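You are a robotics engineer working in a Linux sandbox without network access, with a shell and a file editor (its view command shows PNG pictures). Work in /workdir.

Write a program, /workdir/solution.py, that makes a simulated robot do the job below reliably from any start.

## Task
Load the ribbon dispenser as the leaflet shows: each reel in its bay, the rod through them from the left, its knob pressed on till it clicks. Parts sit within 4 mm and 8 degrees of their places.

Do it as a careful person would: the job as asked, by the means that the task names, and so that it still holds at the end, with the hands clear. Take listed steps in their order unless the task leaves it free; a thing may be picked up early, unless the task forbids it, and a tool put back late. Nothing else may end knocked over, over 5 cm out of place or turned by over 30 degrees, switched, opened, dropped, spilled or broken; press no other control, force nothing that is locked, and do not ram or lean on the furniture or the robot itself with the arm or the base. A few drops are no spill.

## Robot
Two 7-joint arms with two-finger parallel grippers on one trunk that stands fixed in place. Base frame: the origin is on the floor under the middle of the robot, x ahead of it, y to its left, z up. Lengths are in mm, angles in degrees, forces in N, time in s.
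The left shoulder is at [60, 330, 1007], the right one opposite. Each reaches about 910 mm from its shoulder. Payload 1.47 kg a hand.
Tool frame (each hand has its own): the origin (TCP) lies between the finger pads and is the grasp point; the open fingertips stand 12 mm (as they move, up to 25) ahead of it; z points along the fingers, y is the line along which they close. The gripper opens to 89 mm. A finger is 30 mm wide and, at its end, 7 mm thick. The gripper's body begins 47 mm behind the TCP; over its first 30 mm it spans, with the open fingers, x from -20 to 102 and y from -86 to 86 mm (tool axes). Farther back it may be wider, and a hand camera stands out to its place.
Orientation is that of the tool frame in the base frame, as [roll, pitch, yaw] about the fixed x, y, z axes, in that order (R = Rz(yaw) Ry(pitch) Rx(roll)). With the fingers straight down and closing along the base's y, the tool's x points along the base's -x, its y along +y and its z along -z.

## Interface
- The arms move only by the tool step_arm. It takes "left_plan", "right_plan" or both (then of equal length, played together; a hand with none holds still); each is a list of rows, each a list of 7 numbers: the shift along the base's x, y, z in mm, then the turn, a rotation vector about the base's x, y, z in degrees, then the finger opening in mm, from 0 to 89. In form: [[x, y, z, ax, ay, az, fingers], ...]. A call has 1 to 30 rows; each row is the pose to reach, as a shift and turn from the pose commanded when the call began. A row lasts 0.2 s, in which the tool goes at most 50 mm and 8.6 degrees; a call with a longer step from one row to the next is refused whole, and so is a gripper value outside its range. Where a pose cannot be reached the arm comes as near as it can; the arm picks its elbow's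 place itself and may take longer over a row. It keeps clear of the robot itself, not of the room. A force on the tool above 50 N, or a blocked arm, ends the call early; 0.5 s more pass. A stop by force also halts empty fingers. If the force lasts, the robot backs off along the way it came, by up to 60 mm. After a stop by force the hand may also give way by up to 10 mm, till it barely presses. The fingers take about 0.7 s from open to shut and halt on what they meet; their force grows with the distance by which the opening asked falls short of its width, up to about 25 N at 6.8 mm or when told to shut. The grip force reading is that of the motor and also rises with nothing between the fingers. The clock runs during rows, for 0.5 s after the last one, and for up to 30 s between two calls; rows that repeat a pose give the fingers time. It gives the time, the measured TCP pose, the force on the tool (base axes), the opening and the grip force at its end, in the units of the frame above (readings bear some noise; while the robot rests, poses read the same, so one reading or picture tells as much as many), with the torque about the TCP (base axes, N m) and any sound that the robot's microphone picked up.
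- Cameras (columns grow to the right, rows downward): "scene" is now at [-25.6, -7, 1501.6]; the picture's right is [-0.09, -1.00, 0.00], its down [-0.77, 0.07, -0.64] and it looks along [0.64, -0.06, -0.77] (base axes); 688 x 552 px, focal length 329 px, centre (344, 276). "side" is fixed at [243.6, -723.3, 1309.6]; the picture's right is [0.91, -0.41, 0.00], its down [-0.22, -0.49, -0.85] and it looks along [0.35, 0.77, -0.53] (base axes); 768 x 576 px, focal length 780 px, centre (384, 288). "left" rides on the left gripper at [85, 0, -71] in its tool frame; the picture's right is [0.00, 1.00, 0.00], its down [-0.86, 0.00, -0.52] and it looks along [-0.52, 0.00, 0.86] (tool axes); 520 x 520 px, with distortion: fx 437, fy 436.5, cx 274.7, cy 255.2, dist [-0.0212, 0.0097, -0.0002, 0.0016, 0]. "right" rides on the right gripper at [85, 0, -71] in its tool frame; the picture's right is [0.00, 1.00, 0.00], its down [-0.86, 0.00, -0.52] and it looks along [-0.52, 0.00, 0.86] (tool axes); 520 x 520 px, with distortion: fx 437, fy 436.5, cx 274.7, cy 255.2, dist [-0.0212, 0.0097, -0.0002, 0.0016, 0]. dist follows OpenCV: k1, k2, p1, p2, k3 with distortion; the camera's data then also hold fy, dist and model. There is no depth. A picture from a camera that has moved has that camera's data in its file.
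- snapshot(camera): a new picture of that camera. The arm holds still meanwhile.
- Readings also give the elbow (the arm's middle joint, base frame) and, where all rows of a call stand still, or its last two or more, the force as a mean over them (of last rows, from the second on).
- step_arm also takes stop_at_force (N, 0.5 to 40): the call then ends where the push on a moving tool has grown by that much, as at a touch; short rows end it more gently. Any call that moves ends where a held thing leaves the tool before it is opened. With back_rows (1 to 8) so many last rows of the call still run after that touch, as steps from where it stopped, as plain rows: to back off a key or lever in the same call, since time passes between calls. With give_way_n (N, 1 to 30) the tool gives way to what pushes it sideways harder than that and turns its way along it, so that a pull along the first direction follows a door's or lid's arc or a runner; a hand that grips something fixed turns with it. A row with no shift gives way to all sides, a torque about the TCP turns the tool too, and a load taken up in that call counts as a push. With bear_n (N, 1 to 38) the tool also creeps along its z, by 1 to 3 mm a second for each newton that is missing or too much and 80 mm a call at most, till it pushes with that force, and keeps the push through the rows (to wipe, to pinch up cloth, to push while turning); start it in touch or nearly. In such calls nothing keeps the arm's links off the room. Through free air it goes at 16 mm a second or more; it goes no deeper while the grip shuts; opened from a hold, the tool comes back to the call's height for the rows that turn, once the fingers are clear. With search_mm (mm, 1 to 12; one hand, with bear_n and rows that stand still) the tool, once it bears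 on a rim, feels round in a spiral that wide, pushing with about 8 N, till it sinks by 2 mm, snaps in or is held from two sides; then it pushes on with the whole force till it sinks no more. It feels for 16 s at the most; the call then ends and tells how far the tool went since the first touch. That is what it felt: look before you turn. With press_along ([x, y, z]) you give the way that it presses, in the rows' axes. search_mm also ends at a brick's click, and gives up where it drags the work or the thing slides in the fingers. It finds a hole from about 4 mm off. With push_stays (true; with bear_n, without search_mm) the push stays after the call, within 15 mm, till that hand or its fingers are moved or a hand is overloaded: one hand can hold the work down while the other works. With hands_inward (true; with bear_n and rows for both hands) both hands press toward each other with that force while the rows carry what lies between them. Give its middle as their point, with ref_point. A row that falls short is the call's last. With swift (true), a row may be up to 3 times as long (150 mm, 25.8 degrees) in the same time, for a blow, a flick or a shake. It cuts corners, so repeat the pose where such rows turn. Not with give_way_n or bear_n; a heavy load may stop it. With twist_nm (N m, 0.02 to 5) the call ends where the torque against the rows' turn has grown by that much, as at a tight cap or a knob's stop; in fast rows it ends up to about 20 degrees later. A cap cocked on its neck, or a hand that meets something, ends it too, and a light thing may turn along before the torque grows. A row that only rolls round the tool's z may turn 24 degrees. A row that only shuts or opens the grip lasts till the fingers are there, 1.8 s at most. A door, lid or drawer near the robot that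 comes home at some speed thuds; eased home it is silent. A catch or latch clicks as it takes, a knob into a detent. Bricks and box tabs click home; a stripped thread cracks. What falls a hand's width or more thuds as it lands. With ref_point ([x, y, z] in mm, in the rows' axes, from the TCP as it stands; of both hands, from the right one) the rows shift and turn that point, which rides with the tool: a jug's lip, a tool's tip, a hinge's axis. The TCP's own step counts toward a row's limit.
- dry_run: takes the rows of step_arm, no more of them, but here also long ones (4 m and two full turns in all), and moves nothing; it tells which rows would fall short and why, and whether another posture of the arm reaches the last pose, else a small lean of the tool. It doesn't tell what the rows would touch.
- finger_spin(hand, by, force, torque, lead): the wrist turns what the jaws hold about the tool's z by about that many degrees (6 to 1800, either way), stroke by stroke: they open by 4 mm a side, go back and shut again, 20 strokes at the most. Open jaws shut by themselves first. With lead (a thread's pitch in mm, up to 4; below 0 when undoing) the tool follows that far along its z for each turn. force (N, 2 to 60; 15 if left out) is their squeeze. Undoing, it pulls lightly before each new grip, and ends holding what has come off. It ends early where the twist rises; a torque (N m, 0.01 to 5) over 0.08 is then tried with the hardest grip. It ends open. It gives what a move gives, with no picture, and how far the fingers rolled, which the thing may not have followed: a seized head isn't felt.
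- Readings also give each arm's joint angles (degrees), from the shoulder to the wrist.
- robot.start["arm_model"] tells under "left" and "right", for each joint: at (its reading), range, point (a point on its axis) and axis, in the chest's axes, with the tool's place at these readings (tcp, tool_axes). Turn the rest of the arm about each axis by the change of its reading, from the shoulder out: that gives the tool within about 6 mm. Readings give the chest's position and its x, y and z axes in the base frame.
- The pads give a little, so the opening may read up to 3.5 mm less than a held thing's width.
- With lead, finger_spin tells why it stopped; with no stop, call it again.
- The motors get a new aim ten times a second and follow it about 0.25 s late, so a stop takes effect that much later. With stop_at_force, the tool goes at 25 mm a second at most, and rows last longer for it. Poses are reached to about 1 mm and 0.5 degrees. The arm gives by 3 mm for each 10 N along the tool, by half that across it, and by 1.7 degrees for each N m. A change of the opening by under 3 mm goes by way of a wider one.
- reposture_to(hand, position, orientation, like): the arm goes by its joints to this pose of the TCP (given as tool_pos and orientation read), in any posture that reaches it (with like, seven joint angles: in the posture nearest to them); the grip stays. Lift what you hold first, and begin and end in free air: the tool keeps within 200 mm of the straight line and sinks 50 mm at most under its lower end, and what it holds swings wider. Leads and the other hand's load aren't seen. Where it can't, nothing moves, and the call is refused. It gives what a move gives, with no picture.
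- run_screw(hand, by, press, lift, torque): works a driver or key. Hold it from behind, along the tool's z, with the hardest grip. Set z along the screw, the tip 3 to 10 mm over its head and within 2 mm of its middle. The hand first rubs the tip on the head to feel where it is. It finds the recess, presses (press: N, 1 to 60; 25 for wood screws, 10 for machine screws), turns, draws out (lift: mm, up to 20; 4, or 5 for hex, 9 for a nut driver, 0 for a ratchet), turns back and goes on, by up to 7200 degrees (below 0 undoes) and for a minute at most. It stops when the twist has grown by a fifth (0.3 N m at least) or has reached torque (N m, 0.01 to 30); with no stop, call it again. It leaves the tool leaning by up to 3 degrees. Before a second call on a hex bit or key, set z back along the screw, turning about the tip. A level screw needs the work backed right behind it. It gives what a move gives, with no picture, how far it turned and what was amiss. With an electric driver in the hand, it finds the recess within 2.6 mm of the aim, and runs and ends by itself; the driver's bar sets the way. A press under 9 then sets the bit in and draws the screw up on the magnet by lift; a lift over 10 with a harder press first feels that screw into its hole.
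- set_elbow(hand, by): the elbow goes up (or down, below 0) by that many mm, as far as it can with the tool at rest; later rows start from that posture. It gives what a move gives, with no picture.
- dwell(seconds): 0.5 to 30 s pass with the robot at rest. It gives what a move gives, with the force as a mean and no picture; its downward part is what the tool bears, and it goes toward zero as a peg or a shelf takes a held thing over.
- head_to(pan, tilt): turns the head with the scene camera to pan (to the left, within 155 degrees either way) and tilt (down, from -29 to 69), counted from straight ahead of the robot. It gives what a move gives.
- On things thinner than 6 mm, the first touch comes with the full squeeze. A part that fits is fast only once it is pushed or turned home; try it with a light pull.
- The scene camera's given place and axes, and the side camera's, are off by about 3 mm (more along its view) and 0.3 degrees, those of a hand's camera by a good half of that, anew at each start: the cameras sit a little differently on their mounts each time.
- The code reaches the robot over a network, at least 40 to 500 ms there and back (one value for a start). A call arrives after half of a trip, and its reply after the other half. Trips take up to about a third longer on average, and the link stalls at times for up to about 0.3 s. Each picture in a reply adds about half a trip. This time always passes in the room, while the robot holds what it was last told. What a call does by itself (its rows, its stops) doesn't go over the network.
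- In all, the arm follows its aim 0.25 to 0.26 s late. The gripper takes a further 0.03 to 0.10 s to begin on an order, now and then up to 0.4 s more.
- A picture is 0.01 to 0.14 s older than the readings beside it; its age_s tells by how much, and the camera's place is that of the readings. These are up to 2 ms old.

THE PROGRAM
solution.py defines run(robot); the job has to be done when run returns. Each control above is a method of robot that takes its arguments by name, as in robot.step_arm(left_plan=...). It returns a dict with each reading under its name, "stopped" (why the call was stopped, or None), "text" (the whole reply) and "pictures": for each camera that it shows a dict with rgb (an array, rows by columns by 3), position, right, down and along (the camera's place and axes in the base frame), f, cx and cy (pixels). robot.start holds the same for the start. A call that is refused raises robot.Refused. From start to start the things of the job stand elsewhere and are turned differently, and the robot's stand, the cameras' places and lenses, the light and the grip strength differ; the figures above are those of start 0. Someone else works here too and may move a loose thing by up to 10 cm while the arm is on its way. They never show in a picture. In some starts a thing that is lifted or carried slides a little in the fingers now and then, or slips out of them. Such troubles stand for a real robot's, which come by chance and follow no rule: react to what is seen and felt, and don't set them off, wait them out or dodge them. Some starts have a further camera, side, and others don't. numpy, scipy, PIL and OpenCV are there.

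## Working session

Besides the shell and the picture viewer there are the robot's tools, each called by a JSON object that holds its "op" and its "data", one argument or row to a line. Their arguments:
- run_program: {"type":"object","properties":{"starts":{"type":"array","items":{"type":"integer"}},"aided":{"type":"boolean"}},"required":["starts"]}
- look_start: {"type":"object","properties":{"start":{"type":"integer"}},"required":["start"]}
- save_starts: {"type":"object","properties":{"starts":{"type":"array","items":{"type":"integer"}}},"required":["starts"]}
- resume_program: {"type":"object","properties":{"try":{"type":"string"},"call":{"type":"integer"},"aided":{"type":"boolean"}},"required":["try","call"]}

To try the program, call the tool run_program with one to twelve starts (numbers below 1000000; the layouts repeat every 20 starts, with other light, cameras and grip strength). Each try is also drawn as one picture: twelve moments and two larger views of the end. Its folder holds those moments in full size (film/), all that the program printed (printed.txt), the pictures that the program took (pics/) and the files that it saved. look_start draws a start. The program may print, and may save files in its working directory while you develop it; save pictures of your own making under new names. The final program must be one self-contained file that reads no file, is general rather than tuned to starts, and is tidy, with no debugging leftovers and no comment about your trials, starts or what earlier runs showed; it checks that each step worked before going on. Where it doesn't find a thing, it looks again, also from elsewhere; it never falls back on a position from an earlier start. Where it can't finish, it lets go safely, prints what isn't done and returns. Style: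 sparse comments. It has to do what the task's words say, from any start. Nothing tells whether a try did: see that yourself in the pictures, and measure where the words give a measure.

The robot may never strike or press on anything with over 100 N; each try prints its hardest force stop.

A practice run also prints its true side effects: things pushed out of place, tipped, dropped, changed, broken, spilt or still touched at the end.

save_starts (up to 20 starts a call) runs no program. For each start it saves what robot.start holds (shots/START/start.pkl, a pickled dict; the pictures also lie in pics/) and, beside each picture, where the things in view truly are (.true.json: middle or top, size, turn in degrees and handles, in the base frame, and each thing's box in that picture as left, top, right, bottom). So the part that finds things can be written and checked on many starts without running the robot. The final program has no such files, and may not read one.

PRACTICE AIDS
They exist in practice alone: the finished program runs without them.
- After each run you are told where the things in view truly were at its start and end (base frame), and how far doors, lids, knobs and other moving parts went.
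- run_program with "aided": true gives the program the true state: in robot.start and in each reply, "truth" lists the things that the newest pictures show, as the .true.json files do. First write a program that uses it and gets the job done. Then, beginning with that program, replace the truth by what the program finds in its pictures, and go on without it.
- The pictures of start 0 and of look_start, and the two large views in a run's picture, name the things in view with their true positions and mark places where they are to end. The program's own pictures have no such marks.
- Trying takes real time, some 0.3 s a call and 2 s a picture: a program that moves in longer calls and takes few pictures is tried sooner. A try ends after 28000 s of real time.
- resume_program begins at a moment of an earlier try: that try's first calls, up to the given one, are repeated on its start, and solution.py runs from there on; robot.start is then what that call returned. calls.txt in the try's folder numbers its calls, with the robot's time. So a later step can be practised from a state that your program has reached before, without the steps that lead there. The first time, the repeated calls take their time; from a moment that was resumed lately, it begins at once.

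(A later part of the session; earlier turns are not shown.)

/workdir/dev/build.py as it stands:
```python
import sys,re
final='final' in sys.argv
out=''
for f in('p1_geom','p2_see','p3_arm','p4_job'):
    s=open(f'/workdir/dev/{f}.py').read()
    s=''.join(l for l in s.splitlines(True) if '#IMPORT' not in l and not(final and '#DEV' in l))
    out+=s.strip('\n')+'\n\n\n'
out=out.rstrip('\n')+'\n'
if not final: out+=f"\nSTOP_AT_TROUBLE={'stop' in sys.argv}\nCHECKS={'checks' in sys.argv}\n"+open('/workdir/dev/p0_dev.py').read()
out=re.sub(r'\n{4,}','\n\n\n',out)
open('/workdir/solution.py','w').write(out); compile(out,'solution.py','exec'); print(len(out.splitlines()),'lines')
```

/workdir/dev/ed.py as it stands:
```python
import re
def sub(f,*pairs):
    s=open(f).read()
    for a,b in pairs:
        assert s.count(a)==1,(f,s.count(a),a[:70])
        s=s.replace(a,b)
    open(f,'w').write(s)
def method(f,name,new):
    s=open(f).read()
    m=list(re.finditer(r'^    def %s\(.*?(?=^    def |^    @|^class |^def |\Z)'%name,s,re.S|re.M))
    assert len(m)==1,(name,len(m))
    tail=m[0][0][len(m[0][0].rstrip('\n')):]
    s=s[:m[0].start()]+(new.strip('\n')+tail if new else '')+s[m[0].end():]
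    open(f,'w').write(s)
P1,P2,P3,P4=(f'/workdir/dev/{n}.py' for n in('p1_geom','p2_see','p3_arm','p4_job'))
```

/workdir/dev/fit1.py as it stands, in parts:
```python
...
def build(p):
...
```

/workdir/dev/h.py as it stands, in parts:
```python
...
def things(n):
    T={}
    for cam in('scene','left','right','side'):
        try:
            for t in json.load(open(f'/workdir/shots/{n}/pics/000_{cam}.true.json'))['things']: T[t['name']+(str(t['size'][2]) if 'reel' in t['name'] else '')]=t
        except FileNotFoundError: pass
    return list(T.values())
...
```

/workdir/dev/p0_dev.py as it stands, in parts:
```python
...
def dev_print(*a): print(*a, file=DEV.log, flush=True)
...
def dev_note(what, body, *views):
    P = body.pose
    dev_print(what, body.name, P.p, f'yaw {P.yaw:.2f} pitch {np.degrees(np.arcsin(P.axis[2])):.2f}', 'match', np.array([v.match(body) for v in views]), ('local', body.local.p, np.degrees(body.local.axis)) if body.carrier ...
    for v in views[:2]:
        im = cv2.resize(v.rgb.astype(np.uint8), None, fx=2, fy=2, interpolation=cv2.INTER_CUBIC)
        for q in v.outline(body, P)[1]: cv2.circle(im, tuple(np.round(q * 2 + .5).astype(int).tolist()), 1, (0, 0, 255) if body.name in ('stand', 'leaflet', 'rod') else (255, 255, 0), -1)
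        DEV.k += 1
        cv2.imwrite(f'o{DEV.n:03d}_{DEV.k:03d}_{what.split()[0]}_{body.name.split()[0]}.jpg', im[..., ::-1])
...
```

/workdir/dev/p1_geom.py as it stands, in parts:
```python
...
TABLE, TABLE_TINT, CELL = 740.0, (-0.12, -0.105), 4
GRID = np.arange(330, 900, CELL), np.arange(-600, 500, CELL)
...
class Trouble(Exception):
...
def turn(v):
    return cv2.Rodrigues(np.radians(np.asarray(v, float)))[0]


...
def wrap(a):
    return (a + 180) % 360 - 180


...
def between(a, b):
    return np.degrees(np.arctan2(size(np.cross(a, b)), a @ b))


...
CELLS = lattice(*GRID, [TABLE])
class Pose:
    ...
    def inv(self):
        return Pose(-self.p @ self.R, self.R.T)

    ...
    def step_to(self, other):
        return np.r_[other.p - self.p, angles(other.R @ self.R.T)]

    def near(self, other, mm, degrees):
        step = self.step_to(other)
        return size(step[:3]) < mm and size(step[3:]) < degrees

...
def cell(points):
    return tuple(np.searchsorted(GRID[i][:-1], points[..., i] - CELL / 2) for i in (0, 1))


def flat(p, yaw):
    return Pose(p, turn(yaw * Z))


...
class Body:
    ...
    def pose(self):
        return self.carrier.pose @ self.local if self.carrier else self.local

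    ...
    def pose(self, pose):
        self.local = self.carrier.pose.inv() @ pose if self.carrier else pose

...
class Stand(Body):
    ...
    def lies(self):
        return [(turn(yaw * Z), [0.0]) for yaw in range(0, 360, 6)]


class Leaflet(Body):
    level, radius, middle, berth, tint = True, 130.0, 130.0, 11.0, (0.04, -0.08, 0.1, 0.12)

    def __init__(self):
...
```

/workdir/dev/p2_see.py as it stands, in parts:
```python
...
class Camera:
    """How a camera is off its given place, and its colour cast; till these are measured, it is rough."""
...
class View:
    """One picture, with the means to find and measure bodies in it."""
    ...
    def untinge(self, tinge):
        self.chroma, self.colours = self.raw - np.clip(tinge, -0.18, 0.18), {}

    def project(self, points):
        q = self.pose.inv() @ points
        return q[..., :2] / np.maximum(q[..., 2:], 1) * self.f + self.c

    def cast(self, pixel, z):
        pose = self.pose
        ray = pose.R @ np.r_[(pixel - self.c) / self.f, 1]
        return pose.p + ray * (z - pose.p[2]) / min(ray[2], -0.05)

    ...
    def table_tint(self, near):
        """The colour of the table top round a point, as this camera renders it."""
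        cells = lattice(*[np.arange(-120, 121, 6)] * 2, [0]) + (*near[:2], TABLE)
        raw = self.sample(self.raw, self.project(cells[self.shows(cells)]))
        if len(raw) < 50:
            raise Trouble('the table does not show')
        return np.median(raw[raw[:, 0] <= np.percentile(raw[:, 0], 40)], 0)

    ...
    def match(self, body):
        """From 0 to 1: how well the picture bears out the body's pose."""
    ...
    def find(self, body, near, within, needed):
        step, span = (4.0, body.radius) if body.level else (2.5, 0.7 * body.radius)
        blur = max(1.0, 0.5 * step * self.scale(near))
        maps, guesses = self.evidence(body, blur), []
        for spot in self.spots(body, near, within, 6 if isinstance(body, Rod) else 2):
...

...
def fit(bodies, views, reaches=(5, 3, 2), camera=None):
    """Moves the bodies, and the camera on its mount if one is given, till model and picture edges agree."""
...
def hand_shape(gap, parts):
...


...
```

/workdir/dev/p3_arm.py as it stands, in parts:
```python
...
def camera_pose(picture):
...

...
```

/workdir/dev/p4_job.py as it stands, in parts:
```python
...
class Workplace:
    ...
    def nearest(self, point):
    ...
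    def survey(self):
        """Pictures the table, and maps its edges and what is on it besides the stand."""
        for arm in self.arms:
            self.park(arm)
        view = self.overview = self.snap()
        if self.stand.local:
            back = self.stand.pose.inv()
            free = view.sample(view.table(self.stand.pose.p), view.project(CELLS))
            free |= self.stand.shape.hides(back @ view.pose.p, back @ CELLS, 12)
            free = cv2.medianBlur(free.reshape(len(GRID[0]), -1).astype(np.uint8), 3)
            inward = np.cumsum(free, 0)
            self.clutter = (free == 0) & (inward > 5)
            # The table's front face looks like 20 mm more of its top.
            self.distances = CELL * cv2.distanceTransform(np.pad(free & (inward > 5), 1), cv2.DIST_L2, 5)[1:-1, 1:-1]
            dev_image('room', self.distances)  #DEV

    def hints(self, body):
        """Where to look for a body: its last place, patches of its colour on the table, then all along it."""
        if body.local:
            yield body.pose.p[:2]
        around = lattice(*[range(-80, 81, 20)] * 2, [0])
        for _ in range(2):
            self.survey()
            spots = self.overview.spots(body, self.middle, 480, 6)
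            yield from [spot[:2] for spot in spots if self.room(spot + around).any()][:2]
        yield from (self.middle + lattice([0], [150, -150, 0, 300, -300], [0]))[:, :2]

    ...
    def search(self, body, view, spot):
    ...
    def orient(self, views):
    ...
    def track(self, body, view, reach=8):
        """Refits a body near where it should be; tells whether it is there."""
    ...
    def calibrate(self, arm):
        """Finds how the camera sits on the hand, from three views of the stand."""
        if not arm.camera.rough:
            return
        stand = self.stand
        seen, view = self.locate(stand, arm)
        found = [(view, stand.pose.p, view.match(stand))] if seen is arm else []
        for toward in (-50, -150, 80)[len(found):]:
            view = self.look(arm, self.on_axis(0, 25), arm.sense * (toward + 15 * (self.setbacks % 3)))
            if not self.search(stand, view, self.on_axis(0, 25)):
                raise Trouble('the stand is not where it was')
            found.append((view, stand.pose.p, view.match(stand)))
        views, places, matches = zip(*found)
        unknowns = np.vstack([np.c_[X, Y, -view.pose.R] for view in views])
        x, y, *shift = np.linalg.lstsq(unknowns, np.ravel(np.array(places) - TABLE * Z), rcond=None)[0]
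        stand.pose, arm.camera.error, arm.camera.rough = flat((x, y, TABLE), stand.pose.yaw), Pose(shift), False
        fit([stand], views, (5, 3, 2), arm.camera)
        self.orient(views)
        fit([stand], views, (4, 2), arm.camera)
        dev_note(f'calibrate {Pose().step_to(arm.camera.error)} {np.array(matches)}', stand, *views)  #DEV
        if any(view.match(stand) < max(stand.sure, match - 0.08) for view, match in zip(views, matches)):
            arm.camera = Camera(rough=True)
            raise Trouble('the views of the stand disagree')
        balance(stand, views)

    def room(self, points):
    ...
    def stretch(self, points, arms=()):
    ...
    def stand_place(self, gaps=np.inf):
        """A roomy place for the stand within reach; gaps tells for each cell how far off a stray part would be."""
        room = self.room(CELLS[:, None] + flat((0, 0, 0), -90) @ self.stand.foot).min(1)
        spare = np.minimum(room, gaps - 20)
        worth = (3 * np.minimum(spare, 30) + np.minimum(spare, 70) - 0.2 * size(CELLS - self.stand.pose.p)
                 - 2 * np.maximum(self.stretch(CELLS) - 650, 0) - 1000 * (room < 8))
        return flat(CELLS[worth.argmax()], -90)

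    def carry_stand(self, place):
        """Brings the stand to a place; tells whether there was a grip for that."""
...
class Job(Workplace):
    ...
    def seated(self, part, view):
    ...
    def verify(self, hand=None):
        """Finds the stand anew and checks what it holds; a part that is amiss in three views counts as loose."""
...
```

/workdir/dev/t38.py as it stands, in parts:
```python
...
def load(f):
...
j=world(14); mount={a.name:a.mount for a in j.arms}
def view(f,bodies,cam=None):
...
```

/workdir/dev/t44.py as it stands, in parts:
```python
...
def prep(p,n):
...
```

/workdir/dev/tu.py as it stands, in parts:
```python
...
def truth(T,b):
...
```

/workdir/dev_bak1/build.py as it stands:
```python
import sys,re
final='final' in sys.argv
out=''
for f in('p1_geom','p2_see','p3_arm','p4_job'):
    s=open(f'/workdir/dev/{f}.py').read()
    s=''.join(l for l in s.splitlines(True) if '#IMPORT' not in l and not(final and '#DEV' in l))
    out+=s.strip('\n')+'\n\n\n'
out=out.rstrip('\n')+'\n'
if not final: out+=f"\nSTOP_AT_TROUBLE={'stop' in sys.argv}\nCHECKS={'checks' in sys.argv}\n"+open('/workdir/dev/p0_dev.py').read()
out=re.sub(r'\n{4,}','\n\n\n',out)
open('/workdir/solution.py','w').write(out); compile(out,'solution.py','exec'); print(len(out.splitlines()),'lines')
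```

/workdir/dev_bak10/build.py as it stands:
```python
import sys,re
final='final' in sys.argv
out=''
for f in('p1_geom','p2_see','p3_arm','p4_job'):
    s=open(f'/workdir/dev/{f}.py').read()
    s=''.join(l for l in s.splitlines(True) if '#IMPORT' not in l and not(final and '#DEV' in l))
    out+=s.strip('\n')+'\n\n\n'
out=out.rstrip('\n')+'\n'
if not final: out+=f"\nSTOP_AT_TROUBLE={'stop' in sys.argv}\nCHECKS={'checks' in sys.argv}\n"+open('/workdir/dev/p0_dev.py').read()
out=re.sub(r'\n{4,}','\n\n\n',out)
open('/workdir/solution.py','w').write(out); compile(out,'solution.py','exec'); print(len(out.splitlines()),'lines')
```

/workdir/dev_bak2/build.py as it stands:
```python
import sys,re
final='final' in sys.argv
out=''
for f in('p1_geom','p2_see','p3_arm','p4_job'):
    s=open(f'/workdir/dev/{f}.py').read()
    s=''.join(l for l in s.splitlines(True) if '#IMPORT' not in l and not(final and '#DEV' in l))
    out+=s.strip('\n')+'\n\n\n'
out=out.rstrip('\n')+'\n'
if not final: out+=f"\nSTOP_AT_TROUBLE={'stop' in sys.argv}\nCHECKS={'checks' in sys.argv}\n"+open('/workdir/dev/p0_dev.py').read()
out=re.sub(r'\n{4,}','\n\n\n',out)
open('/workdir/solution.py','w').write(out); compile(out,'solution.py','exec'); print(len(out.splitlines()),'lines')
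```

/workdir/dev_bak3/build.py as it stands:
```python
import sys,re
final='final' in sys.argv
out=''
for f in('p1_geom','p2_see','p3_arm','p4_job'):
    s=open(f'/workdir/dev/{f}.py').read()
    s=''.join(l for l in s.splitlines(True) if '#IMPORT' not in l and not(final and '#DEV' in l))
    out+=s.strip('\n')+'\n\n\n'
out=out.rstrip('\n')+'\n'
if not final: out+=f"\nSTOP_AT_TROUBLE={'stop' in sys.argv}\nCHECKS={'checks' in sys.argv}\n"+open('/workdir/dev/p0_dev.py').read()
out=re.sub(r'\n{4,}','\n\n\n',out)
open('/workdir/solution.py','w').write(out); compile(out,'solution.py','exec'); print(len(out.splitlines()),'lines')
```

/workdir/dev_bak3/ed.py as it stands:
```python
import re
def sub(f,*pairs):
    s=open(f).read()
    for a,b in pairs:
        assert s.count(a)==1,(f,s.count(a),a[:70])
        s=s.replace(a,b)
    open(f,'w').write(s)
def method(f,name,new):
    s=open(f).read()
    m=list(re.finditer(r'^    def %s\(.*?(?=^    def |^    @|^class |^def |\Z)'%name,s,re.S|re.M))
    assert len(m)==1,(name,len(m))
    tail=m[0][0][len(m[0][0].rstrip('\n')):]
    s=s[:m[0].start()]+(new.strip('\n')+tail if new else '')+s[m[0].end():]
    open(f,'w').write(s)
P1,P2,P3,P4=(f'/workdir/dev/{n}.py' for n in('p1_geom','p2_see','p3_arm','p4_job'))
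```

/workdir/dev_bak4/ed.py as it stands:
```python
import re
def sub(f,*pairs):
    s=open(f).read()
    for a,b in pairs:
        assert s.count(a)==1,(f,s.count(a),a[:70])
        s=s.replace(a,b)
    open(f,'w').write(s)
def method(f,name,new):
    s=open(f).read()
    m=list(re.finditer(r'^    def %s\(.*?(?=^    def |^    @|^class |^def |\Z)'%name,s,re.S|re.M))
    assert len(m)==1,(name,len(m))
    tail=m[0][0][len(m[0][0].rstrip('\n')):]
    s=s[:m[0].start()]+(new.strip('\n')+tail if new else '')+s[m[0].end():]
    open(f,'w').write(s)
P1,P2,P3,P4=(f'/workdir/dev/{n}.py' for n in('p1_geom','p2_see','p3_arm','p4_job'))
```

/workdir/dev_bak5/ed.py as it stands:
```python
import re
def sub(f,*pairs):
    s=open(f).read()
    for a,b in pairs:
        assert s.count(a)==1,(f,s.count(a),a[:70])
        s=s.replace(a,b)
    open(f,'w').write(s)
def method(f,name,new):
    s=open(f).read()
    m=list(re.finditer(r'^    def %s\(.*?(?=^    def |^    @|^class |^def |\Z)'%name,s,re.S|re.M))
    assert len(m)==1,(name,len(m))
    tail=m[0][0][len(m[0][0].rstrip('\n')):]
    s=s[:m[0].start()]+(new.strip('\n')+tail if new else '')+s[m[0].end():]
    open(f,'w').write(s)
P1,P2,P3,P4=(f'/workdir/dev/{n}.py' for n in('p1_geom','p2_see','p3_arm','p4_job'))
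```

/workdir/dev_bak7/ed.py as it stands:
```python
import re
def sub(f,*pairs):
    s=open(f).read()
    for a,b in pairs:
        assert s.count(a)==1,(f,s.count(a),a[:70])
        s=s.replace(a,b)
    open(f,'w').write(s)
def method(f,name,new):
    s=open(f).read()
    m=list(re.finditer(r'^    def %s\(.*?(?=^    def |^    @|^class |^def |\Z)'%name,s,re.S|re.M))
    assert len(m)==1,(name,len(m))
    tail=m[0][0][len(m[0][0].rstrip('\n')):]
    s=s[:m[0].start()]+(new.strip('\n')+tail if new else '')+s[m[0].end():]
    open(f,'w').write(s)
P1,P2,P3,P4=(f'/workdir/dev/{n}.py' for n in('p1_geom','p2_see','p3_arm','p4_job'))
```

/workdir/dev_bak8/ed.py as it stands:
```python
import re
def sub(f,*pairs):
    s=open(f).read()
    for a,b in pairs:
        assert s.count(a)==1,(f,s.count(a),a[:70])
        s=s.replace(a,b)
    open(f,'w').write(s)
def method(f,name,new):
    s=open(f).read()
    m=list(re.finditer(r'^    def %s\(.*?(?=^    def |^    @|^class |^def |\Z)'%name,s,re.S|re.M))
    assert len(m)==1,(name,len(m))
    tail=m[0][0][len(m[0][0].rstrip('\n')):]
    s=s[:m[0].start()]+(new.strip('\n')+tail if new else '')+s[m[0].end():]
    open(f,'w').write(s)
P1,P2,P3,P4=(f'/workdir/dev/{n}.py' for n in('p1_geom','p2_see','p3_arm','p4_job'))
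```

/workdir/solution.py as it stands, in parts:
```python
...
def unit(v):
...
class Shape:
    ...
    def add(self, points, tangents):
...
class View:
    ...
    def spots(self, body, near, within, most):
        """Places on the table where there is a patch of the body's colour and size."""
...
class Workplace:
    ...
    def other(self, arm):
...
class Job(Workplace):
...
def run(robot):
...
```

View /workdir/v/a.png

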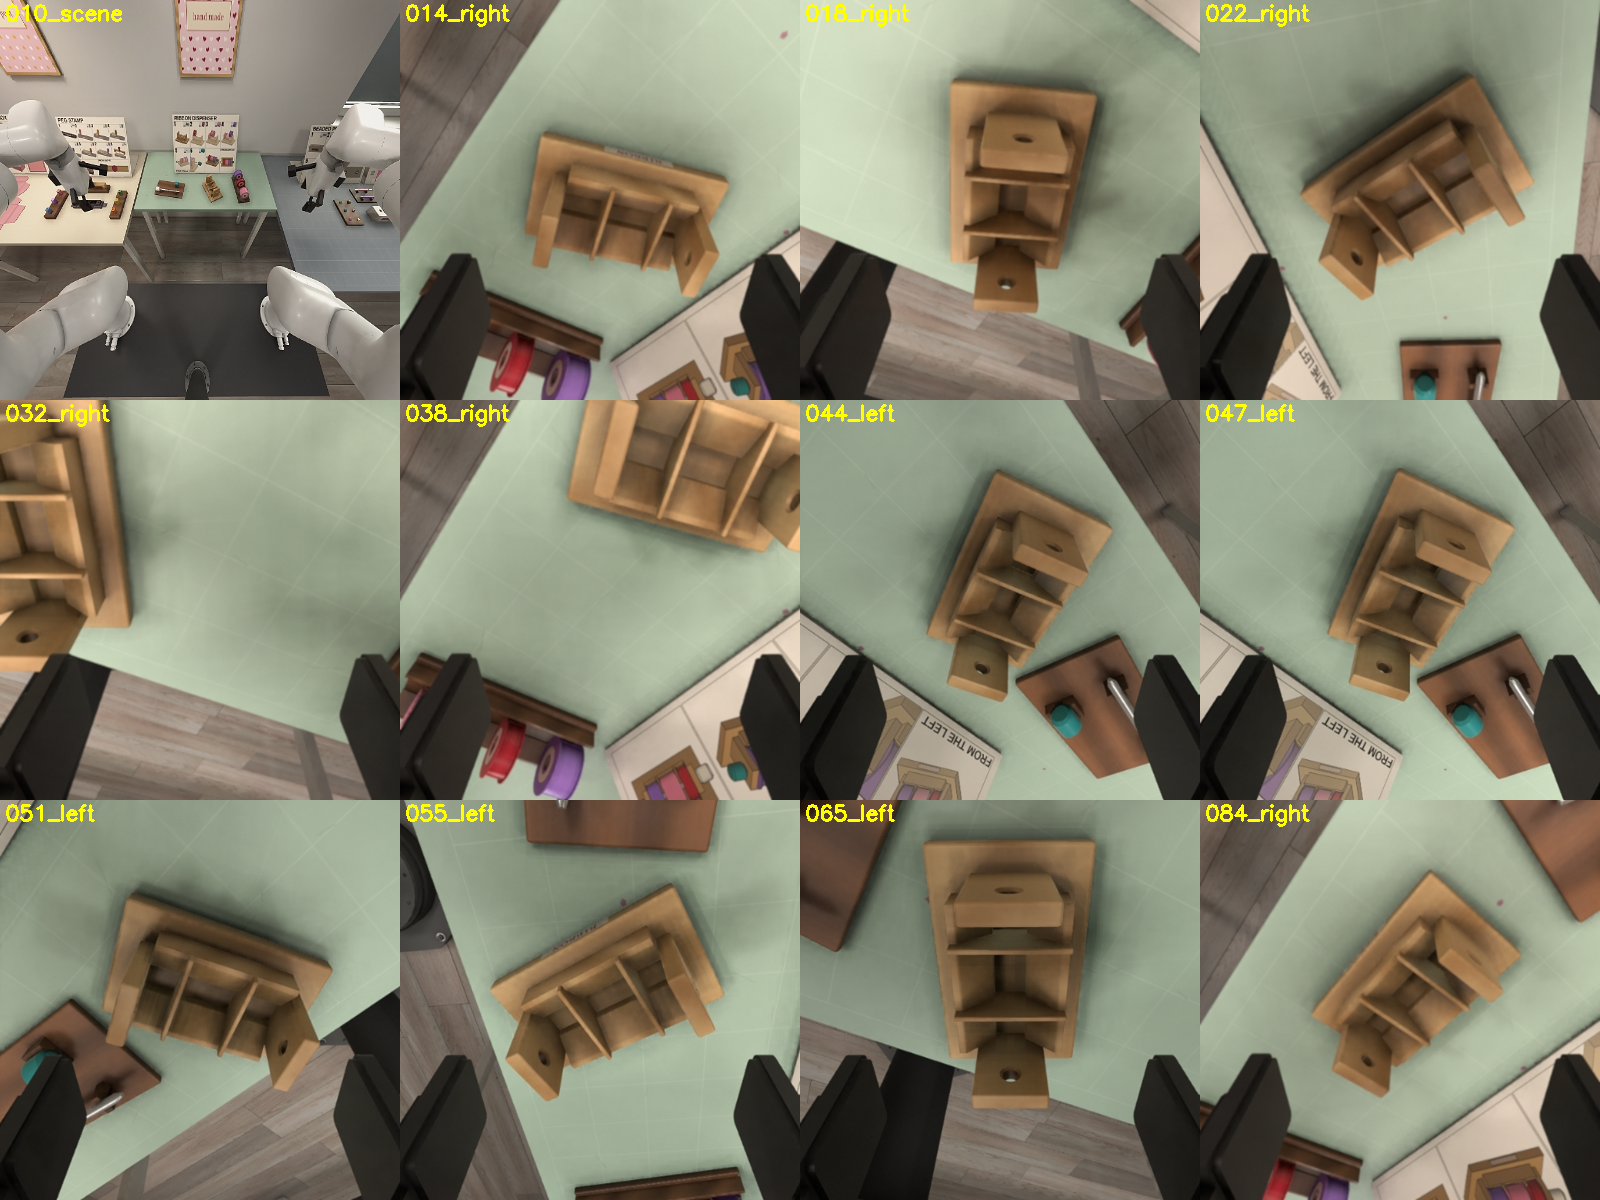

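```bash
cd /workdir/dev; cat > t47.py <<'E'
from t38 import *
D='/workdir/runs/045_start7013/pics/'
s=j.stand; red=j.reels[0]
for b in j.bodies[1:]: b.local=None
def feed(names):
    it=iter(names)
    def look(arm,target,*a,**k):
        n=next(it); assert arm.name in n,(arm.name,n)
        v=view(D+n+'.png',j.bodies,arm.camera)
        if arm.camera.rough: v.untinge(v.table_tint(target)-TABLE_TINT)
        j.last=v
        return v
    j.look=look
def aimed(n,d=230):
    g=camera_pose(load(D+n+'.png')); return g@(d*Z)
s.pose=flat((*aimed('014_right')[:2],TABLE),-90)
feed(['014_right','018_right','022_right']); j.calibrate(j.right); print('right',Pose().step_to(j.right.camera.error),j.right.camera.tinge.round(2).tolist(),s.pose.p,s.pose.yaw)
s.pose=flat((*aimed('047_left')[:2],TABLE),s.pose.yaw)
feed(['047_left','051_left','055_left']); j.calibrate(j.left); print('left',Pose().step_to(j.left.camera.error),j.left.camera.tinge.round(2).tolist(),s.pose.p,s.pose.yaw)
red.carrier=s; red.local=red.place
for n in '202_left 206_left 210_left 217_left'.split():
    v=view(D+n+'.png',j.bodies,j.left.camera)
    print(n,'aimed',aimed(n))
    for yaw in(-90,90):
        s.pose=flat((*aimed(n)[:2],TABLE),yaw); red.local=red.place
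        t=j.track(s,v); print('  track',yaw,t,s.pose.p,round(s.pose.yaw,1),round(v.match(s),2))
        s.pose=flat((*aimed(n)[:2],TABLE),yaw)
        t=j.search(s,v,aimed(n)); print('  search',t,s.pose.p,round(s.pose.yaw,1),round(v.match(s),2),'seated',j.seated(red,v),red.local.p,round(v.match(red),2))
red.carrier=None; red.local=None
for n in '257_left 294_left 331_left 369_left'.split():
    v=view(D+n+'.png',j.bodies,j.left.camera)
    print(n,'aimed',aimed(n))
    for yaw in(-90,90):
        s.pose=flat((*aimed(n)[:2],TABLE),yaw)
        t=j.track(s,v); print('  track',yaw,t,s.pose.p,round(s.pose.yaw,1),round(v.match(s),2))
        s.pose=flat((*aimed(n)[:2],TABLE),yaw)
        t=j.search(s,v,aimed(n)); print('  search',t,s.pose.p,round(s.pose.yaw,1),round(v.match(s),2))
E
python t47.py
```

```text
right [-1.15  1.33 -1.5   0.29  0.02 -0.01] [0.07, -0.05] [621.63 -87.27 740.  ] -155.2079122721681
left [ 0.57 -0.59 -1.49  0.15  0.06  0.04] [0.03, -0.03] [603.17   6.07 740.  ] -155.42952812509924
202_left aimed [571.08  32.82 763.68]
  track -90 True [571.37  30.9  740.  ] -90.4 0.38
  search True [571.37  30.9  740.  ] -90.4 0.38 seated False [-31.42  -1.61  55.3 ] 0.62
  track 90 False [571.08  32.82 740.  ] 90.0 0.27
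  search True [571.37  30.88 740.  ] -90.4 0.38 seated False [-31.45  -1.59  55.28] 0.62
206_left aimed [570.66  29.85 766.04]
  track -90 True [569.34  30.93 740.  ] -89.5 0.37
  search True [569.34  30.93 740.  ] -89.5 0.37 seated False [-31.43   1.52  55.34] 0.64
  track 90 False [570.66  29.85 740.  ] 90.0 0.22
  search True [569.34  30.93 740.  ] -89.5 0.37 seated False [-31.42   1.53  55.36] 0.64
210_left aimed [570.51  30.61 765.14]
  track -90 True [570.99  27.43 740.  ] -90.4 0.44
  search True [570.99  27.43 740.  ] -90.4 0.44 seated False [-36.    -1.29  55.46] 0.63
  track 90 False [570.51  30.61 740.  ] 90.0 0.28
  search True [570.99  27.43 740.  ] -90.4 0.44 seated False [-36.    -1.29  55.47] 0.63
217_left aimed [570.66  26.64 765.01]
  track -90 True [571.22  31.02 740.  ] -90.4 0.39
  search True [571.22  31.02 740.  ] -90.4 0.39 seated False [-31.45  -1.54  55.15] 0.63
  track 90 False [570.66  26.64 740.  ] 90.0 0.26
  search True [571.24  31.02 740.  ] -90.4 0.39 seated False [-31.45  -1.55  55.16] 0.63
257_left aimed [569.96  31.43 764.36]
  track -90 True [571.64  31.34 740.  ] -90.6 0.36
  search True [571.64  31.34 740.  ] -90.6 0.36
  track 90 False [569.96  31.43 740.  ] 90.0 0.25
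  search True [571.64  31.32 740.  ] -90.6 0.36
294_left aimed [571.88  32.32 766.9 ]
  track -90 True [571.56  31.28 740.  ] -90.7 0.36
  search True [571.56  31.28 740.  ] -90.7 0.36
  track 90 True [571.56  31.5  740.  ] 89.4 0.34
  search True [571.56  31.27 740.  ] -90.6 0.36
331_left aimed [570.98  31.61 765.71]
  track -90 True [571.48  31.26 740.  ] -90.6 0.36
  search True [571.48  31.26 740.  ] -90.6 0.36
  track 90 True [571.48  31.49 740.  ] 89.5 0.33
  search True [571.49  31.27 740.  ] -90.6 0.36
369_left aimed [570.09  32.7  765.98]
  track -90 True [571.63  31.54 740.  ] -90.6 0.36
  search True [571.63  31.54 740.  ] -90.6 0.36
  track 90 False [570.09  32.7  740.  ] 90.0 0.22
  search True [571.63  31.54 740.  ] -90.6 0.36
```

```bash
cd /workdir/dev; sed -i '/^red.carrier=s/,$d' t47.py; cat > t48.py <<'E'
from t47 import *
red.carrier=s; red.local=red.place
vs=[view(D+n+'.png',j.bodies,j.left.camera) for n in '202_left 206_left 210_left'.split()]
s.pose=flat((571,30,TABLE),-90); s.level=False
fit([s],vs,(8,5,3,2)); print(s.pose.p,Rotation.from_matrix(s.pose.R).as_euler('xyz',True),[round(v.match(s),2) for v in vs])
print('corners',s.pose@np.array([(-68,42,0),(-68,-42,0),(68,42,0),(68,-42,0)]))
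from t44 import prep
k=prep(load(D+'010_scene.png'),13)
p=load(D+'176_scene.png'); hands=[(hand_shape(89,10),a.rest) for a in k.arms]
k.snap=lambda arm=None:View(p,k.head_camera,camera_pose(p),k.bodies,hands)
s.level=True
v=view(D+'172_right.png',j.bodies,j.right.camera); s.pose=flat((*aimed('172_right')[:2],TABLE),-90); j.track(s,v); print('before',s.pose.p)
k.stand.pose=s.pose; k.survey()
print('room at new place',k.room(flat((571,30,TABLE),-90)@s.foot).reshape(9,5))
im=p['rgb']; uv=k.overview.project(CELLS).astype(np.float32).reshape(len(GRID[0]),-1,2)
top=cv2.remap(im,uv[...,0],uv[...,1],cv2.INTER_CUBIC)
d=np.dstack([np.clip(k.distances*3+60*(k.distances>0),0,255).astype(np.uint8)]*3)
for a in(top,d): a[cell(flat((571,30,TABLE),-90)@s.foot)]=(255,0,0)
out=np.vstack([a[30:125][::-1,::-1] for a in(top,d)])
cv2.imwrite('/workdir/v/a.png',cv2.resize(out,None,fx=5,fy=5,interpolation=cv2.INTER_NEAREST)[...,::-1])
E
python t48.py
```

```text
right [-1.15  1.33 -1.5   0.29  0.02 -0.01] [0.07, -0.05] [621.63 -87.27 740.  ] -155.2079122721681
left [ 0.57 -0.59 -1.49  0.15  0.06  0.04] [0.03, -0.03] [603.17   6.07 740.  ] -155.42952812509924
[570.7   31.67 743.89] [  0.53   3.12 -90.16] [np.float64(0.53), np.float64(0.51), np.float64(0.54)]
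corners [[612.89  99.43 747.98]
 [528.89  99.71 747.2 ]
 [612.51 -36.37 740.58]
 [528.51 -36.09 739.8 ]]
before [609.89 -14.04 740.  ]
room at new place [[16.   36.   23.18 16.79 12.  ]
 [16.   36.   38.36 32.79 28.  ]
 [16.   36.   52.73 48.79 44.  ]
 [17.58 37.58 57.58 64.73 60.  ]
 [20.   40.   60.   80.   76.  ]
 [20.   40.   60.   80.   96.  ]
 [20.   40.   60.   80.   96.  ]
 [20.   40.   60.   80.   80.  ]
 [20.   40.   60.   64.73 60.  ]]
```

View /workdir/v/a.png

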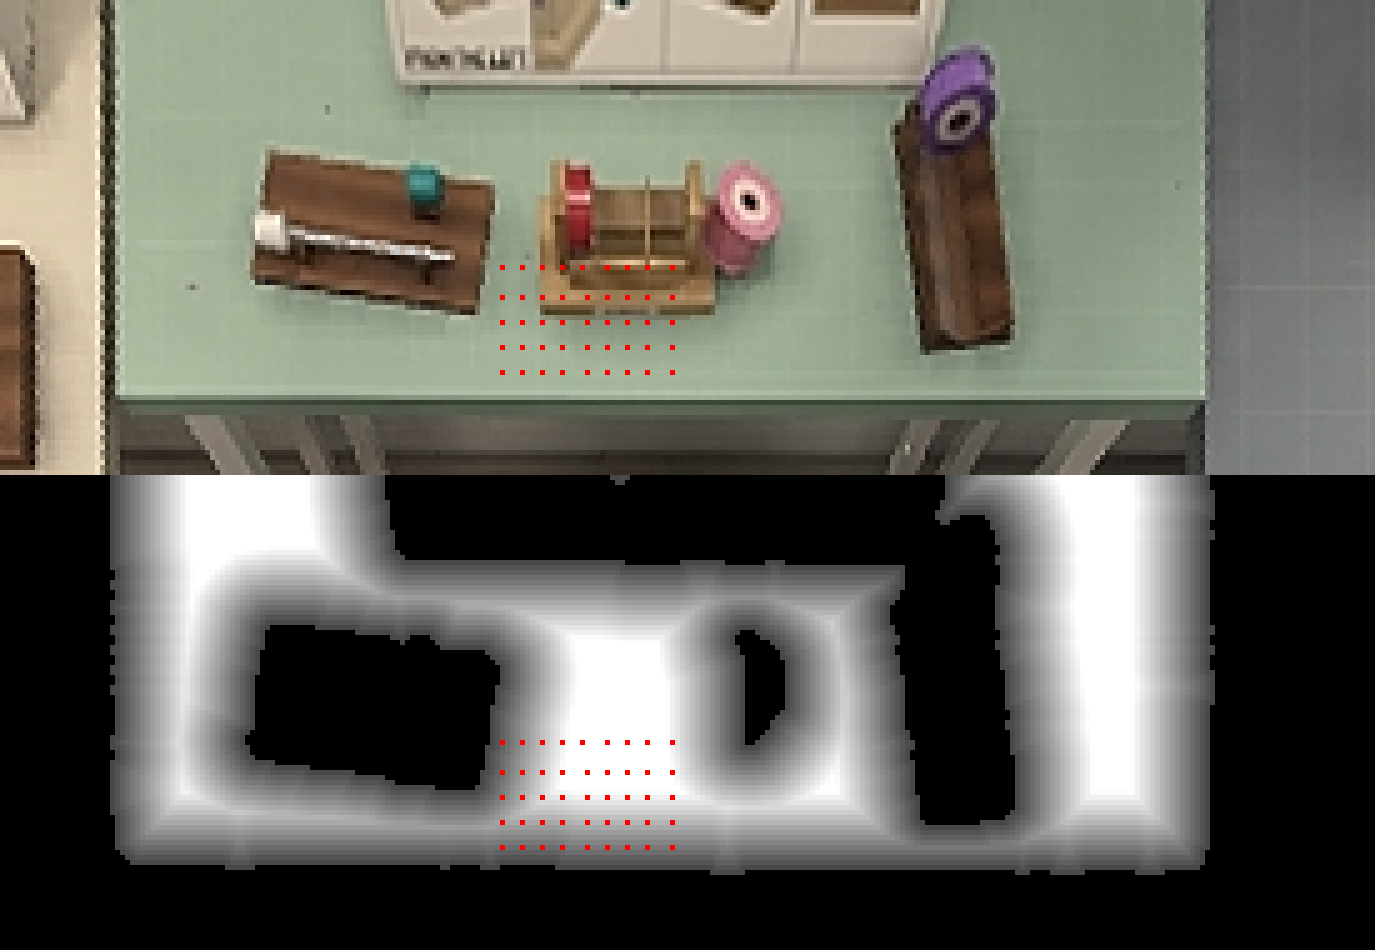

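```bash
cd /workdir/dev; nproc; ls ../runs | cut -d_ -f1 | uniq -c | tail -8; cat > t49.py <<'E'
from t44 import *
def one(d):
    n=int(d.split('start')[1]); f=sorted(glob.glob(d+'/pics/*scene.png'))[1]; k=prep(load(f),n); v=k.overview; s=k.stand
    T=things(n%20); known=truth(T,s); s.pose=known
    fit([s],[v],(6,5,2)); m=v.match(s); shift=known.p-s.pose.p; dy=wrap(s.pose.yaw-known.yaw)
    v.camera.error.p+=shift@v.given.R; s.pose=known; res=[]
    for b in k.reels: b.local=truth(T,b)
    for b in k.reels:
        if not b.local: continue
        t=b.pose; fit([b],[v],(3,2)); res.append(v.cast(v.project(b.pose.p),t.p[2])-t.p); b.pose=t
    return n,shift[:2],round(dy,1),round(m,2),'residual at reels',np.median(res,0)[:2]
if __name__=='__main__':
    np.set_printoptions(precision=1)
    R=Pool(2).map(one,sorted(glob.glob('/workdir/runs/04[2345]_*')))
    for r in R: print(*r)
E
python t49.py
```

```text
2
      8 038
     10 039
      1 040
      3 041
      2 042
     10 043
     10 044
     10 045
6001 [-0.4 -0.9] 0.9 0.61 residual at reels [ 0.6 -2.4]
6002 [-5.8 -2.4] -0.7 0.62 residual at reels [-1.3 -1.2]
6010 [2.9 2.6] -1.5 0.65 residual at reels [-2.4 -0.8]
6011 [ 6.7 -3.1] 0.1 0.64 residual at reels [-1.6  2.8]
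6012 [-3.  -3.1] 0.9 0.68 residual at reels [ 0.5 -0.4]
6013 [ 1.3 -6.3] -0.4 0.66 residual at reels [-0.5  1.1]
6014 [ 2.5 -1.6] -0.8 0.62 residual at reels [-0.5 -0.4]
6015 [0.6 2.5] -0.0 0.68 residual at reels [-1.2 -0.7]
6016 [-5.7 -5.9] -0.9 0.68 residual at reels [ 0.6 -2.2]
6017 [-3.5 -3.4] -0.5 0.67 residual at reels [-1.7 -1.7]
6018 [2.9 5. ] -0.8 0.6 residual at reels [-1.6  1.3]
6019 [ 7.1 -0.2] -0.1 0.65 residual at reels [-0.8 -0.3]
7000 [ 0.3 -2.8] -0.3 0.62 residual at reels [-0.8 -0.4]
7001 [ 0.8 -3.2] 0.4 0.67 residual at reels [-2.1  0.3]
7002 [-2.8  4.5] -0.6 0.65 residual at reels [-0.5  0.1]
7003 [ 0.9 -3. ] 0.2 0.66 residual at reels [ 0.2 -1.5]
7004 [-0.5 -2.5] -0.5 0.65 residual at reels [-1.1 -0.1]
7005 [-3.   0.1] -0.0 0.69 residual at reels [-0.8 -0.6]
7006 [-2.6  5. ] 0.0 0.61 residual at reels [-0.2 -0.2]
7007 [3.3 2.4] -0.2 0.62 residual at reels [ 2.  -2.8]
7008 [-2.6 -2. ] -0.1 0.66 residual at reels [ 0.5 -0.1]
7009 [ 2.9 -1.8] 0.3 0.66 residual at reels [1.2 0.6]
7010 [-1.6 -5.7] -0.3 0.62 residual at reels [-1.6 -0.7]
7011 [-1.7 -1.7] -0.3 0.65 residual at reels [0.4 0.7]
7012 [-0.7 -5.5] -0.1 0.61 residual at reels [-1.3 -0.1]
7013 [ -5.5 -11.4] 0.0 0.68 residual at reels [-0.5 -1.2]
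7014 [-6.8 -5.2] 0.4 0.59 residual at reels [ 0.9 -0.3]
7015 [-0.9 -1.4] 0.6 0.66 residual at reels [-0.7  0.8]
7016 [-7.5  2. ] -0.5 0.69 residual at reels [ 2.7 -2.3]
7017 [-8.5 -3.7] -0.5 0.65 residual at reels [-0.2 -1.3]
7018 [5.6 0.8] -0.1 0.59 residual at reels [-0.6  2.2]
7019 [-6.3  1.5] -0.1 0.7 residual at reels [ 0.5 -1.2]
```

```bash
cd /workdir/dev; grep -n "DEV" p4_job.py | grep -n -i "search\|survey\|calib\|set_stand\|distances" ; grep -n "def search\|def survey\|def calibrate\|def set_stand\|def handy\|def stand_place\|class Stand\|head_camera" p?_*.py; cat exp6.py | head -60
```

```text
1:131:            dev_image('room', self.distances)  #DEV
2:166:        if moved: dev_note('search', body, view)  #DEV
5:217:        dev_note(f'calibrate {Pose().step_to(arm.camera.error)} {np.array(matches)}', stand, *views)  #DEV
p1_geom.py:232:class Stand(Body):
p4_job.py:16:        self.head_camera, self.overview, self.distances, self.clutter = Camera(), None, None, None
p4_job.py:39:        return View(picture, arm.camera if arm else self.head_camera, given, self.bodies, hands)
p4_job.py:117:    def survey(self):
p4_job.py:161:    def search(self, body, view, spot):
p4_job.py:198:    def calibrate(self, arm):
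p4_job.py:438:    def stand_place(self, gaps=np.inf):
p4_job.py:601:    def handy(self):
p4_job.py:604:    def set_stand(self):
import sys,subprocess
subprocess.run(['python','/workdir/dev/build.py'])
open('/workdir/solution.py','a').write('''
_remaining = Job.remaining
Job.remaining = lambda self: [s for s in _remaining(self) if 'stand' in s[0]]
''')
```

```bash
cd /workdir/dev; python - <<'E'
from ed import *
sub(P1,('''        return [(turn(yaw * Z), [0.0]) for yaw in range(0, 360, 6)]
''','''        return [(turn(yaw * Z), [0.0]) for yaw in range(0, 360, 6)]

    def drop(self):
        self.level = True
        super().drop()
'''))
sub(P4,('''        self.head_camera, self.overview, self.distances, self.clutter = Camera(), None, None, None
''','''        self.head_camera, self.head_shifts = Camera(), []
        self.overview = self.distances = self.clutter = None
'''),
('''        if self.stand.local:
            back = self.stand.pose.inv()
''','''        if not all(arm.camera.rough for arm in self.arms):
            self.align(view)
        if self.stand.local:
            back = self.stand.pose.inv()
'''),
('''    def hints(self, body):
''','''    def align(self, view):
        """Shifts the head camera so that it shows the stand where the hand cameras found it."""
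        stand, known = self.stand, self.stand.pose
        if stand.level and self.track(stand, view, 6) and view.match(stand) > 0.5 and stand.pose.near(known, 20, 3):
            self.head_shifts.append(view.camera.error.p + (known.p - stand.pose.p) @ view.given.R)
            view.camera.error = Pose(np.median(self.head_shifts, 0))
        dev_print('align', view.match(stand), known.p - stand.pose.p, view.camera.error.p)  #DEV
        stand.pose = known

    def hints(self, body):
'''),
('''        views, places, matches = zip(*found)
''','''        if not stand.level:
            return
        views, places, matches = zip(*found)
'''),
('- 1000 * (room < 8))','- 1000 * (room < 12))'))
method(P4,'search','''
    def search(self, body, view, spot):
        if body is self.stand and not body.level:
            body.drop()
        there = self.track(body, view)
        moved = view.find(body, spot, 170, view.match(body) + 0.02 if there else body.sure)
        if body is self.stand and (self.tipped(view, spot, view.match(body) if there or moved else body.sure) or moved):
            self.orient([view])
            there = True
        if moved or not self.stand.level: dev_note('search', body, view)  #DEV
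        return there or moved

    def tipped(self, view, spot, match):
        """Whether the picture is matched clearly better by the stand with one side up on something."""
        stand, before = self.stand, self.stand.pose
        stand.level = False
        if not (view.find(stand, spot, 170, match + 0.06) and 1.5 < between(stand.pose.R[:, 2], Z) < 20
                and abs(stand.bottom - TABLE) < 5):
            stand.level, stand.pose = True, before
        return not stand.level
''')
method(P4,'handy','''
    def handy(self):
        stand = self.stand
        return stand.level and abs(wrap(stand.pose.yaw + 90)) < 20 and self.stretch(stand.pose.p) < 715
''')
method(P4,'set_stand','''
    def set_stand(self):
        """Sets the stand flat where both hands reach it, with its left end to the left."""
        stand = self.stand
        self.calibrate(self.nearest(stand.pose.p)[0])
        self.survey()
        if not self.handy() or self.room(stand.pose @ stand.foot).min() < 15:
            if not self.carry_stand(self.stand_place()):
                raise Trouble('no hand can carry the stand')
            if not any(arm.camera.rough for arm in self.arms):
                self.verify()
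        for arm in self.arms:
            self.calibrate(arm)
            if not self.handy():
                raise Trouble('the stand is not flat in its working place')
''')
E
cat > t50.py <<'E'
from t47 import *
red.carrier=s; red.local=red.place
for n in '044_left 047_left 051_left 055_left 014_right 018_right 022_right 038_right 084_right 146_right 172_right 179_right 202_left 206_left 210_left 217_left 223_right 226_right 257_left 294_left 331_left'.split():
  for rough in (False,True):
    a=j.left if 'left' in n else j.right
    loaded=146<=int(n[:3])<=226
    red.carrier,red.local=(s,red.place) if loaded else (None,None)
    v=view(D+n+'.png',j.bodies,Camera(True) if rough else a.camera)
    if rough: v.untinge(v.table_tint(aimed(n))-TABLE_TINT)
    s.pose=flat((*aimed(n)[:2],TABLE),-90); t0=time.time()
    t=j.search(s,v,np.r_[aimed(n)[:2],765]); print(n,rough,t,'level',s.level,s.pose.p,round(s.pose.yaw,1),'tilt',round(between(s.pose.R[:,2],Z),1),round(v.match(s),2),(j.seated(red,v),red.local.p) if loaded else '',round(time.time()-t0,1))
E
python t50.py
```

```text
right [-1.15  1.33 -1.5   0.29  0.02 -0.01] [0.07, -0.05] [621.63 -87.27 740.  ] -155.2079122721681
left [ 0.57 -0.59 -1.49  0.15  0.06  0.04] [0.03, -0.03] [603.17   6.07 740.  ] -155.42952812509924
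044_left False True level True [603.1    6.08 740.  ] -155.4 tilt 0.0 0.54  1.4
044_left True True level True [604.88   6.95 739.33] -155.4 tilt 0.0 0.54  1.4
047_left False True level True [603.16   6.07 740.  ] -155.5 tilt 0.0 0.54  1.3
047_left True True level True [604.92   6.92 739.36] -155.5 tilt 0.0 0.54  1.3
051_left False True level True [603.16   6.08 740.  ] -155.3 tilt 0.0 0.52  1.4
051_left True True level True [602.49   7.89 739.37] -155.3 tilt 0.0 0.51  1.5
055_left False True level True [603.16   6.06 740.  ] -155.5 tilt 0.0 0.58  1.4
055_left True True level True [602.24   4.45 739.5 ] -155.4 tilt 0.0 0.58  1.4
014_right False True level True [621.7  -87.37 740.  ] -155.2 tilt 0.0 0.54  1.4
014_right True True level True [622.89 -87.14 738.8 ] -155.3 tilt 0.0 0.54  1.4
018_right False True level True [621.66 -87.19 740.  ] -155.2 tilt 0.0 0.53  1.3
018_right True True level True [621.74 -88.4  738.49] -155.2 tilt 0.0 0.54  1.4
022_right False True level True [621.58 -87.31 740.  ] -155.3 tilt 0.0 0.52  1.5
022_right True True level True [620.59 -86.64 738.72] -155.2 tilt 0.0 0.51  1.4
038_right False True level True [603.28   8.54 740.  ] -155.5 tilt 0.0 0.49  1.6
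038_right True True level True [604.27   8.71 738.86] -155.6 tilt 0.0 0.49  1.6
084_right False True level True [609.82 -17.68 740.  ] -90.2 tilt 0.0 0.47  1.3
084_right True True level True [610.93 -17.23 739.04] -90.2 tilt 0.0 0.47  1.4
146_right False True level True [610.2  -14.09 740.  ] -89.8 tilt 0.0 0.44 (np.True_, array([-35.39,  -0.26,  49.41])) 1.4
146_right True True level True [611.39 -13.85 738.75] -89.8 tilt 0.0 0.44 (np.True_, array([-35.47,  -0.32,  49.25])) 1.3
172_right False True level True [609.89 -14.04 740.  ] -89.8 tilt 0.0 0.43 (np.True_, array([-35.18,  -0.1 ,  49.05])) 1.3
172_right True True level True [611.2  -13.98 738.48] -89.8 tilt 0.0 0.43 (np.True_, array([-35.46,  -0.26,  49.16])) 1.3
179_right False True level True [610.2 -14.1 740. ] -89.8 tilt 0.0 0.45 (np.False_, array([-36.87,  -3.62,  54.24])) 1.4
179_right True True level True [611.46 -13.95 738.58] -89.8 tilt 0.0 0.45 (np.False_, array([-36.99,  -3.62,  54.  ])) 1.4
202_left False True level False [570.85  31.67 743.93] -90.0 tilt 3.3 0.54 (np.True_, array([-33.46,  -0.3 ,  49.6 ])) 1.3
202_left True True level False [572.68  32.56 743.32] -90.0 tilt 3.4 0.54 (np.True_, array([-33.45,  -0.3 ,  49.6 ])) 1.4
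206_left False True level False [570.5   31.9  743.78] -90.3 tilt 3.5 0.52 (np.True_, array([-33.42,   0.39,  49.7 ])) 1.4
206_left True True level False [569.93  33.86 743.17] -90.3 tilt 3.6 0.52 (np.True_, array([-33.42,   0.4 ,  49.72])) 1.4
210_left False True level False [570.54  32.1  744.26] -90.3 tilt 3.2 0.55 (np.True_, array([-34.08,  -0.39,  49.39])) 1.4
210_left True True level False [570.74  30.05 743.61] -90.2 tilt 3.0 0.55 (np.True_, array([-34.09,  -0.4 ,  49.42])) 1.4
217_left False True level False [570.76  31.82 743.83] -90.0 tilt 3.3 0.55 (np.True_, array([-33.43,  -0.26,  49.55])) 1.4
217_left True True level False [572.59  32.71 743.22] -90.0 tilt 3.4 0.55 (np.True_, array([-33.43,  -0.27,  49.55])) 1.4
223_right False True level False [570.03  33.5  744.16] -90.5 tilt 3.3 0.49 (np.True_, array([-34.36,  -0.52,  49.49])) 1.4
223_right True True level False [571.38  33.52 742.88] -90.5 tilt 3.1 0.49 (np.True_, array([-34.36,  -0.5 ,  49.48])) 1.4
226_right False True level False [570.58  33.31 744.16] -90.3 tilt 3.6 0.52 (np.True_, array([-34.29,   0.01,  49.55])) 1.4
226_right True True level False [571.65  33.   742.74] -90.3 tilt 3.3 0.52 (np.True_, array([-34.27,   0.01,  49.56])) 1.4
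257_left False True level False [571.12  32.11 744.11] -90.3 tilt 3.3 0.56  1.4
257_left True True level False [572.96  32.98 743.51] -90.3 tilt 3.4 0.56  1.4
294_left False True level False [571.22  32.05 744.1 ] -90.3 tilt 3.3 0.55  1.5
294_left True True level False [572.97  32.97 743.36] -90.3 tilt 3.4 0.55  1.4
331_left False True level False [571.06  31.98 744.15] -90.4 tilt 3.3 0.56  1.5
331_left True True level False [572.9   32.87 743.53] -90.3 tilt 3.4 0.56  1.4
```

```bash
cd /workdir/dev; cat > t51.py <<'E'
from t38 import *
from multiprocessing import Pool
cv2.setNumThreads(1)
s=j.stand
def one(a):
    f,last=a
    for b in j.bodies[1:6]: b.carrier,b.local=(s,b.place) if last else (None,None)
    j.leaflet.local=None
    v=view(f,j.bodies); spot=v.cast(v.c,765)
    try: v.untinge(v.table_tint(spot)-TABLE_TINT)
    except Trouble: return f,None
    s.level=True; s.pose=flat((*spot[:2],TABLE),-90)
    t=j.search(s,v,spot)
    return f,t,s.level,round(between(s.pose.R[:,2],Z),1),round(v.match(s),2)
if __name__=='__main__':
    jobs=[]
    for d in sorted(glob.glob('/workdir/runs/04[345]_*')):
        if '7013' in d: continue
        F=[f for f in sorted(glob.glob(d+'/pics/*.png')) if ('left' in f or 'right' in f)][4:]
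        jobs+=[(f,False) for f in F[:-1][::3]]+[(F[-1],True)]
    R=Pool(2).map(one,jobs)
    print(len(R),collections.Counter(r[1:3] for r in R))
    for r in R:
        if r[1] and not r[2]: print(r)
E
OMP_NUM_THREADS=1 OPENBLAS_NUM_THREADS=1 python t51.py
```

```text
517 Counter({(False, True): 309, (True, True): 208})
```

```bash
cd /workdir/dev; cat > exp7.py <<'E'
import sys,subprocess
subprocess.run(['python','/workdir/dev/build.py'])
open('/workdir/solution.py','a').write('''
def _tip(self):
    self.survey()
    goal = self.overview.spots(self.knob, self.stand.pose.p, 400, 1)[0]
    way = unit((goal - self.stand.pose.p) * (1, 1, 0))
    place = flat(self.stand.pose.p, -90)
    while self.room(place @ self.stand.foot).min() > 0: place = place + way
    place = place + 7 * way
    stand = self.stand
    print('tip to', place.p, self.carry_stand(place))
_cal, _load, _done = Job.calibrate, Job.load_reel, set()
def cal(self, arm):
    if arm.camera.rough and not self.other(arm).camera.rough and 'a' not in _done:
        _done.add('a'); _tip(self)
    _cal(self, arm)
def load_reel(self, reel):
    _load(self, reel)
    if reel is self.reels[1] and 'b' not in _done:
        _done.add('b'); _tip(self); raise Trouble('tipped for practice')
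Job.calibrate, Job.load_reel = cal, load_reel
''')
E
python exp7.py
```

```text
1763 lines
```

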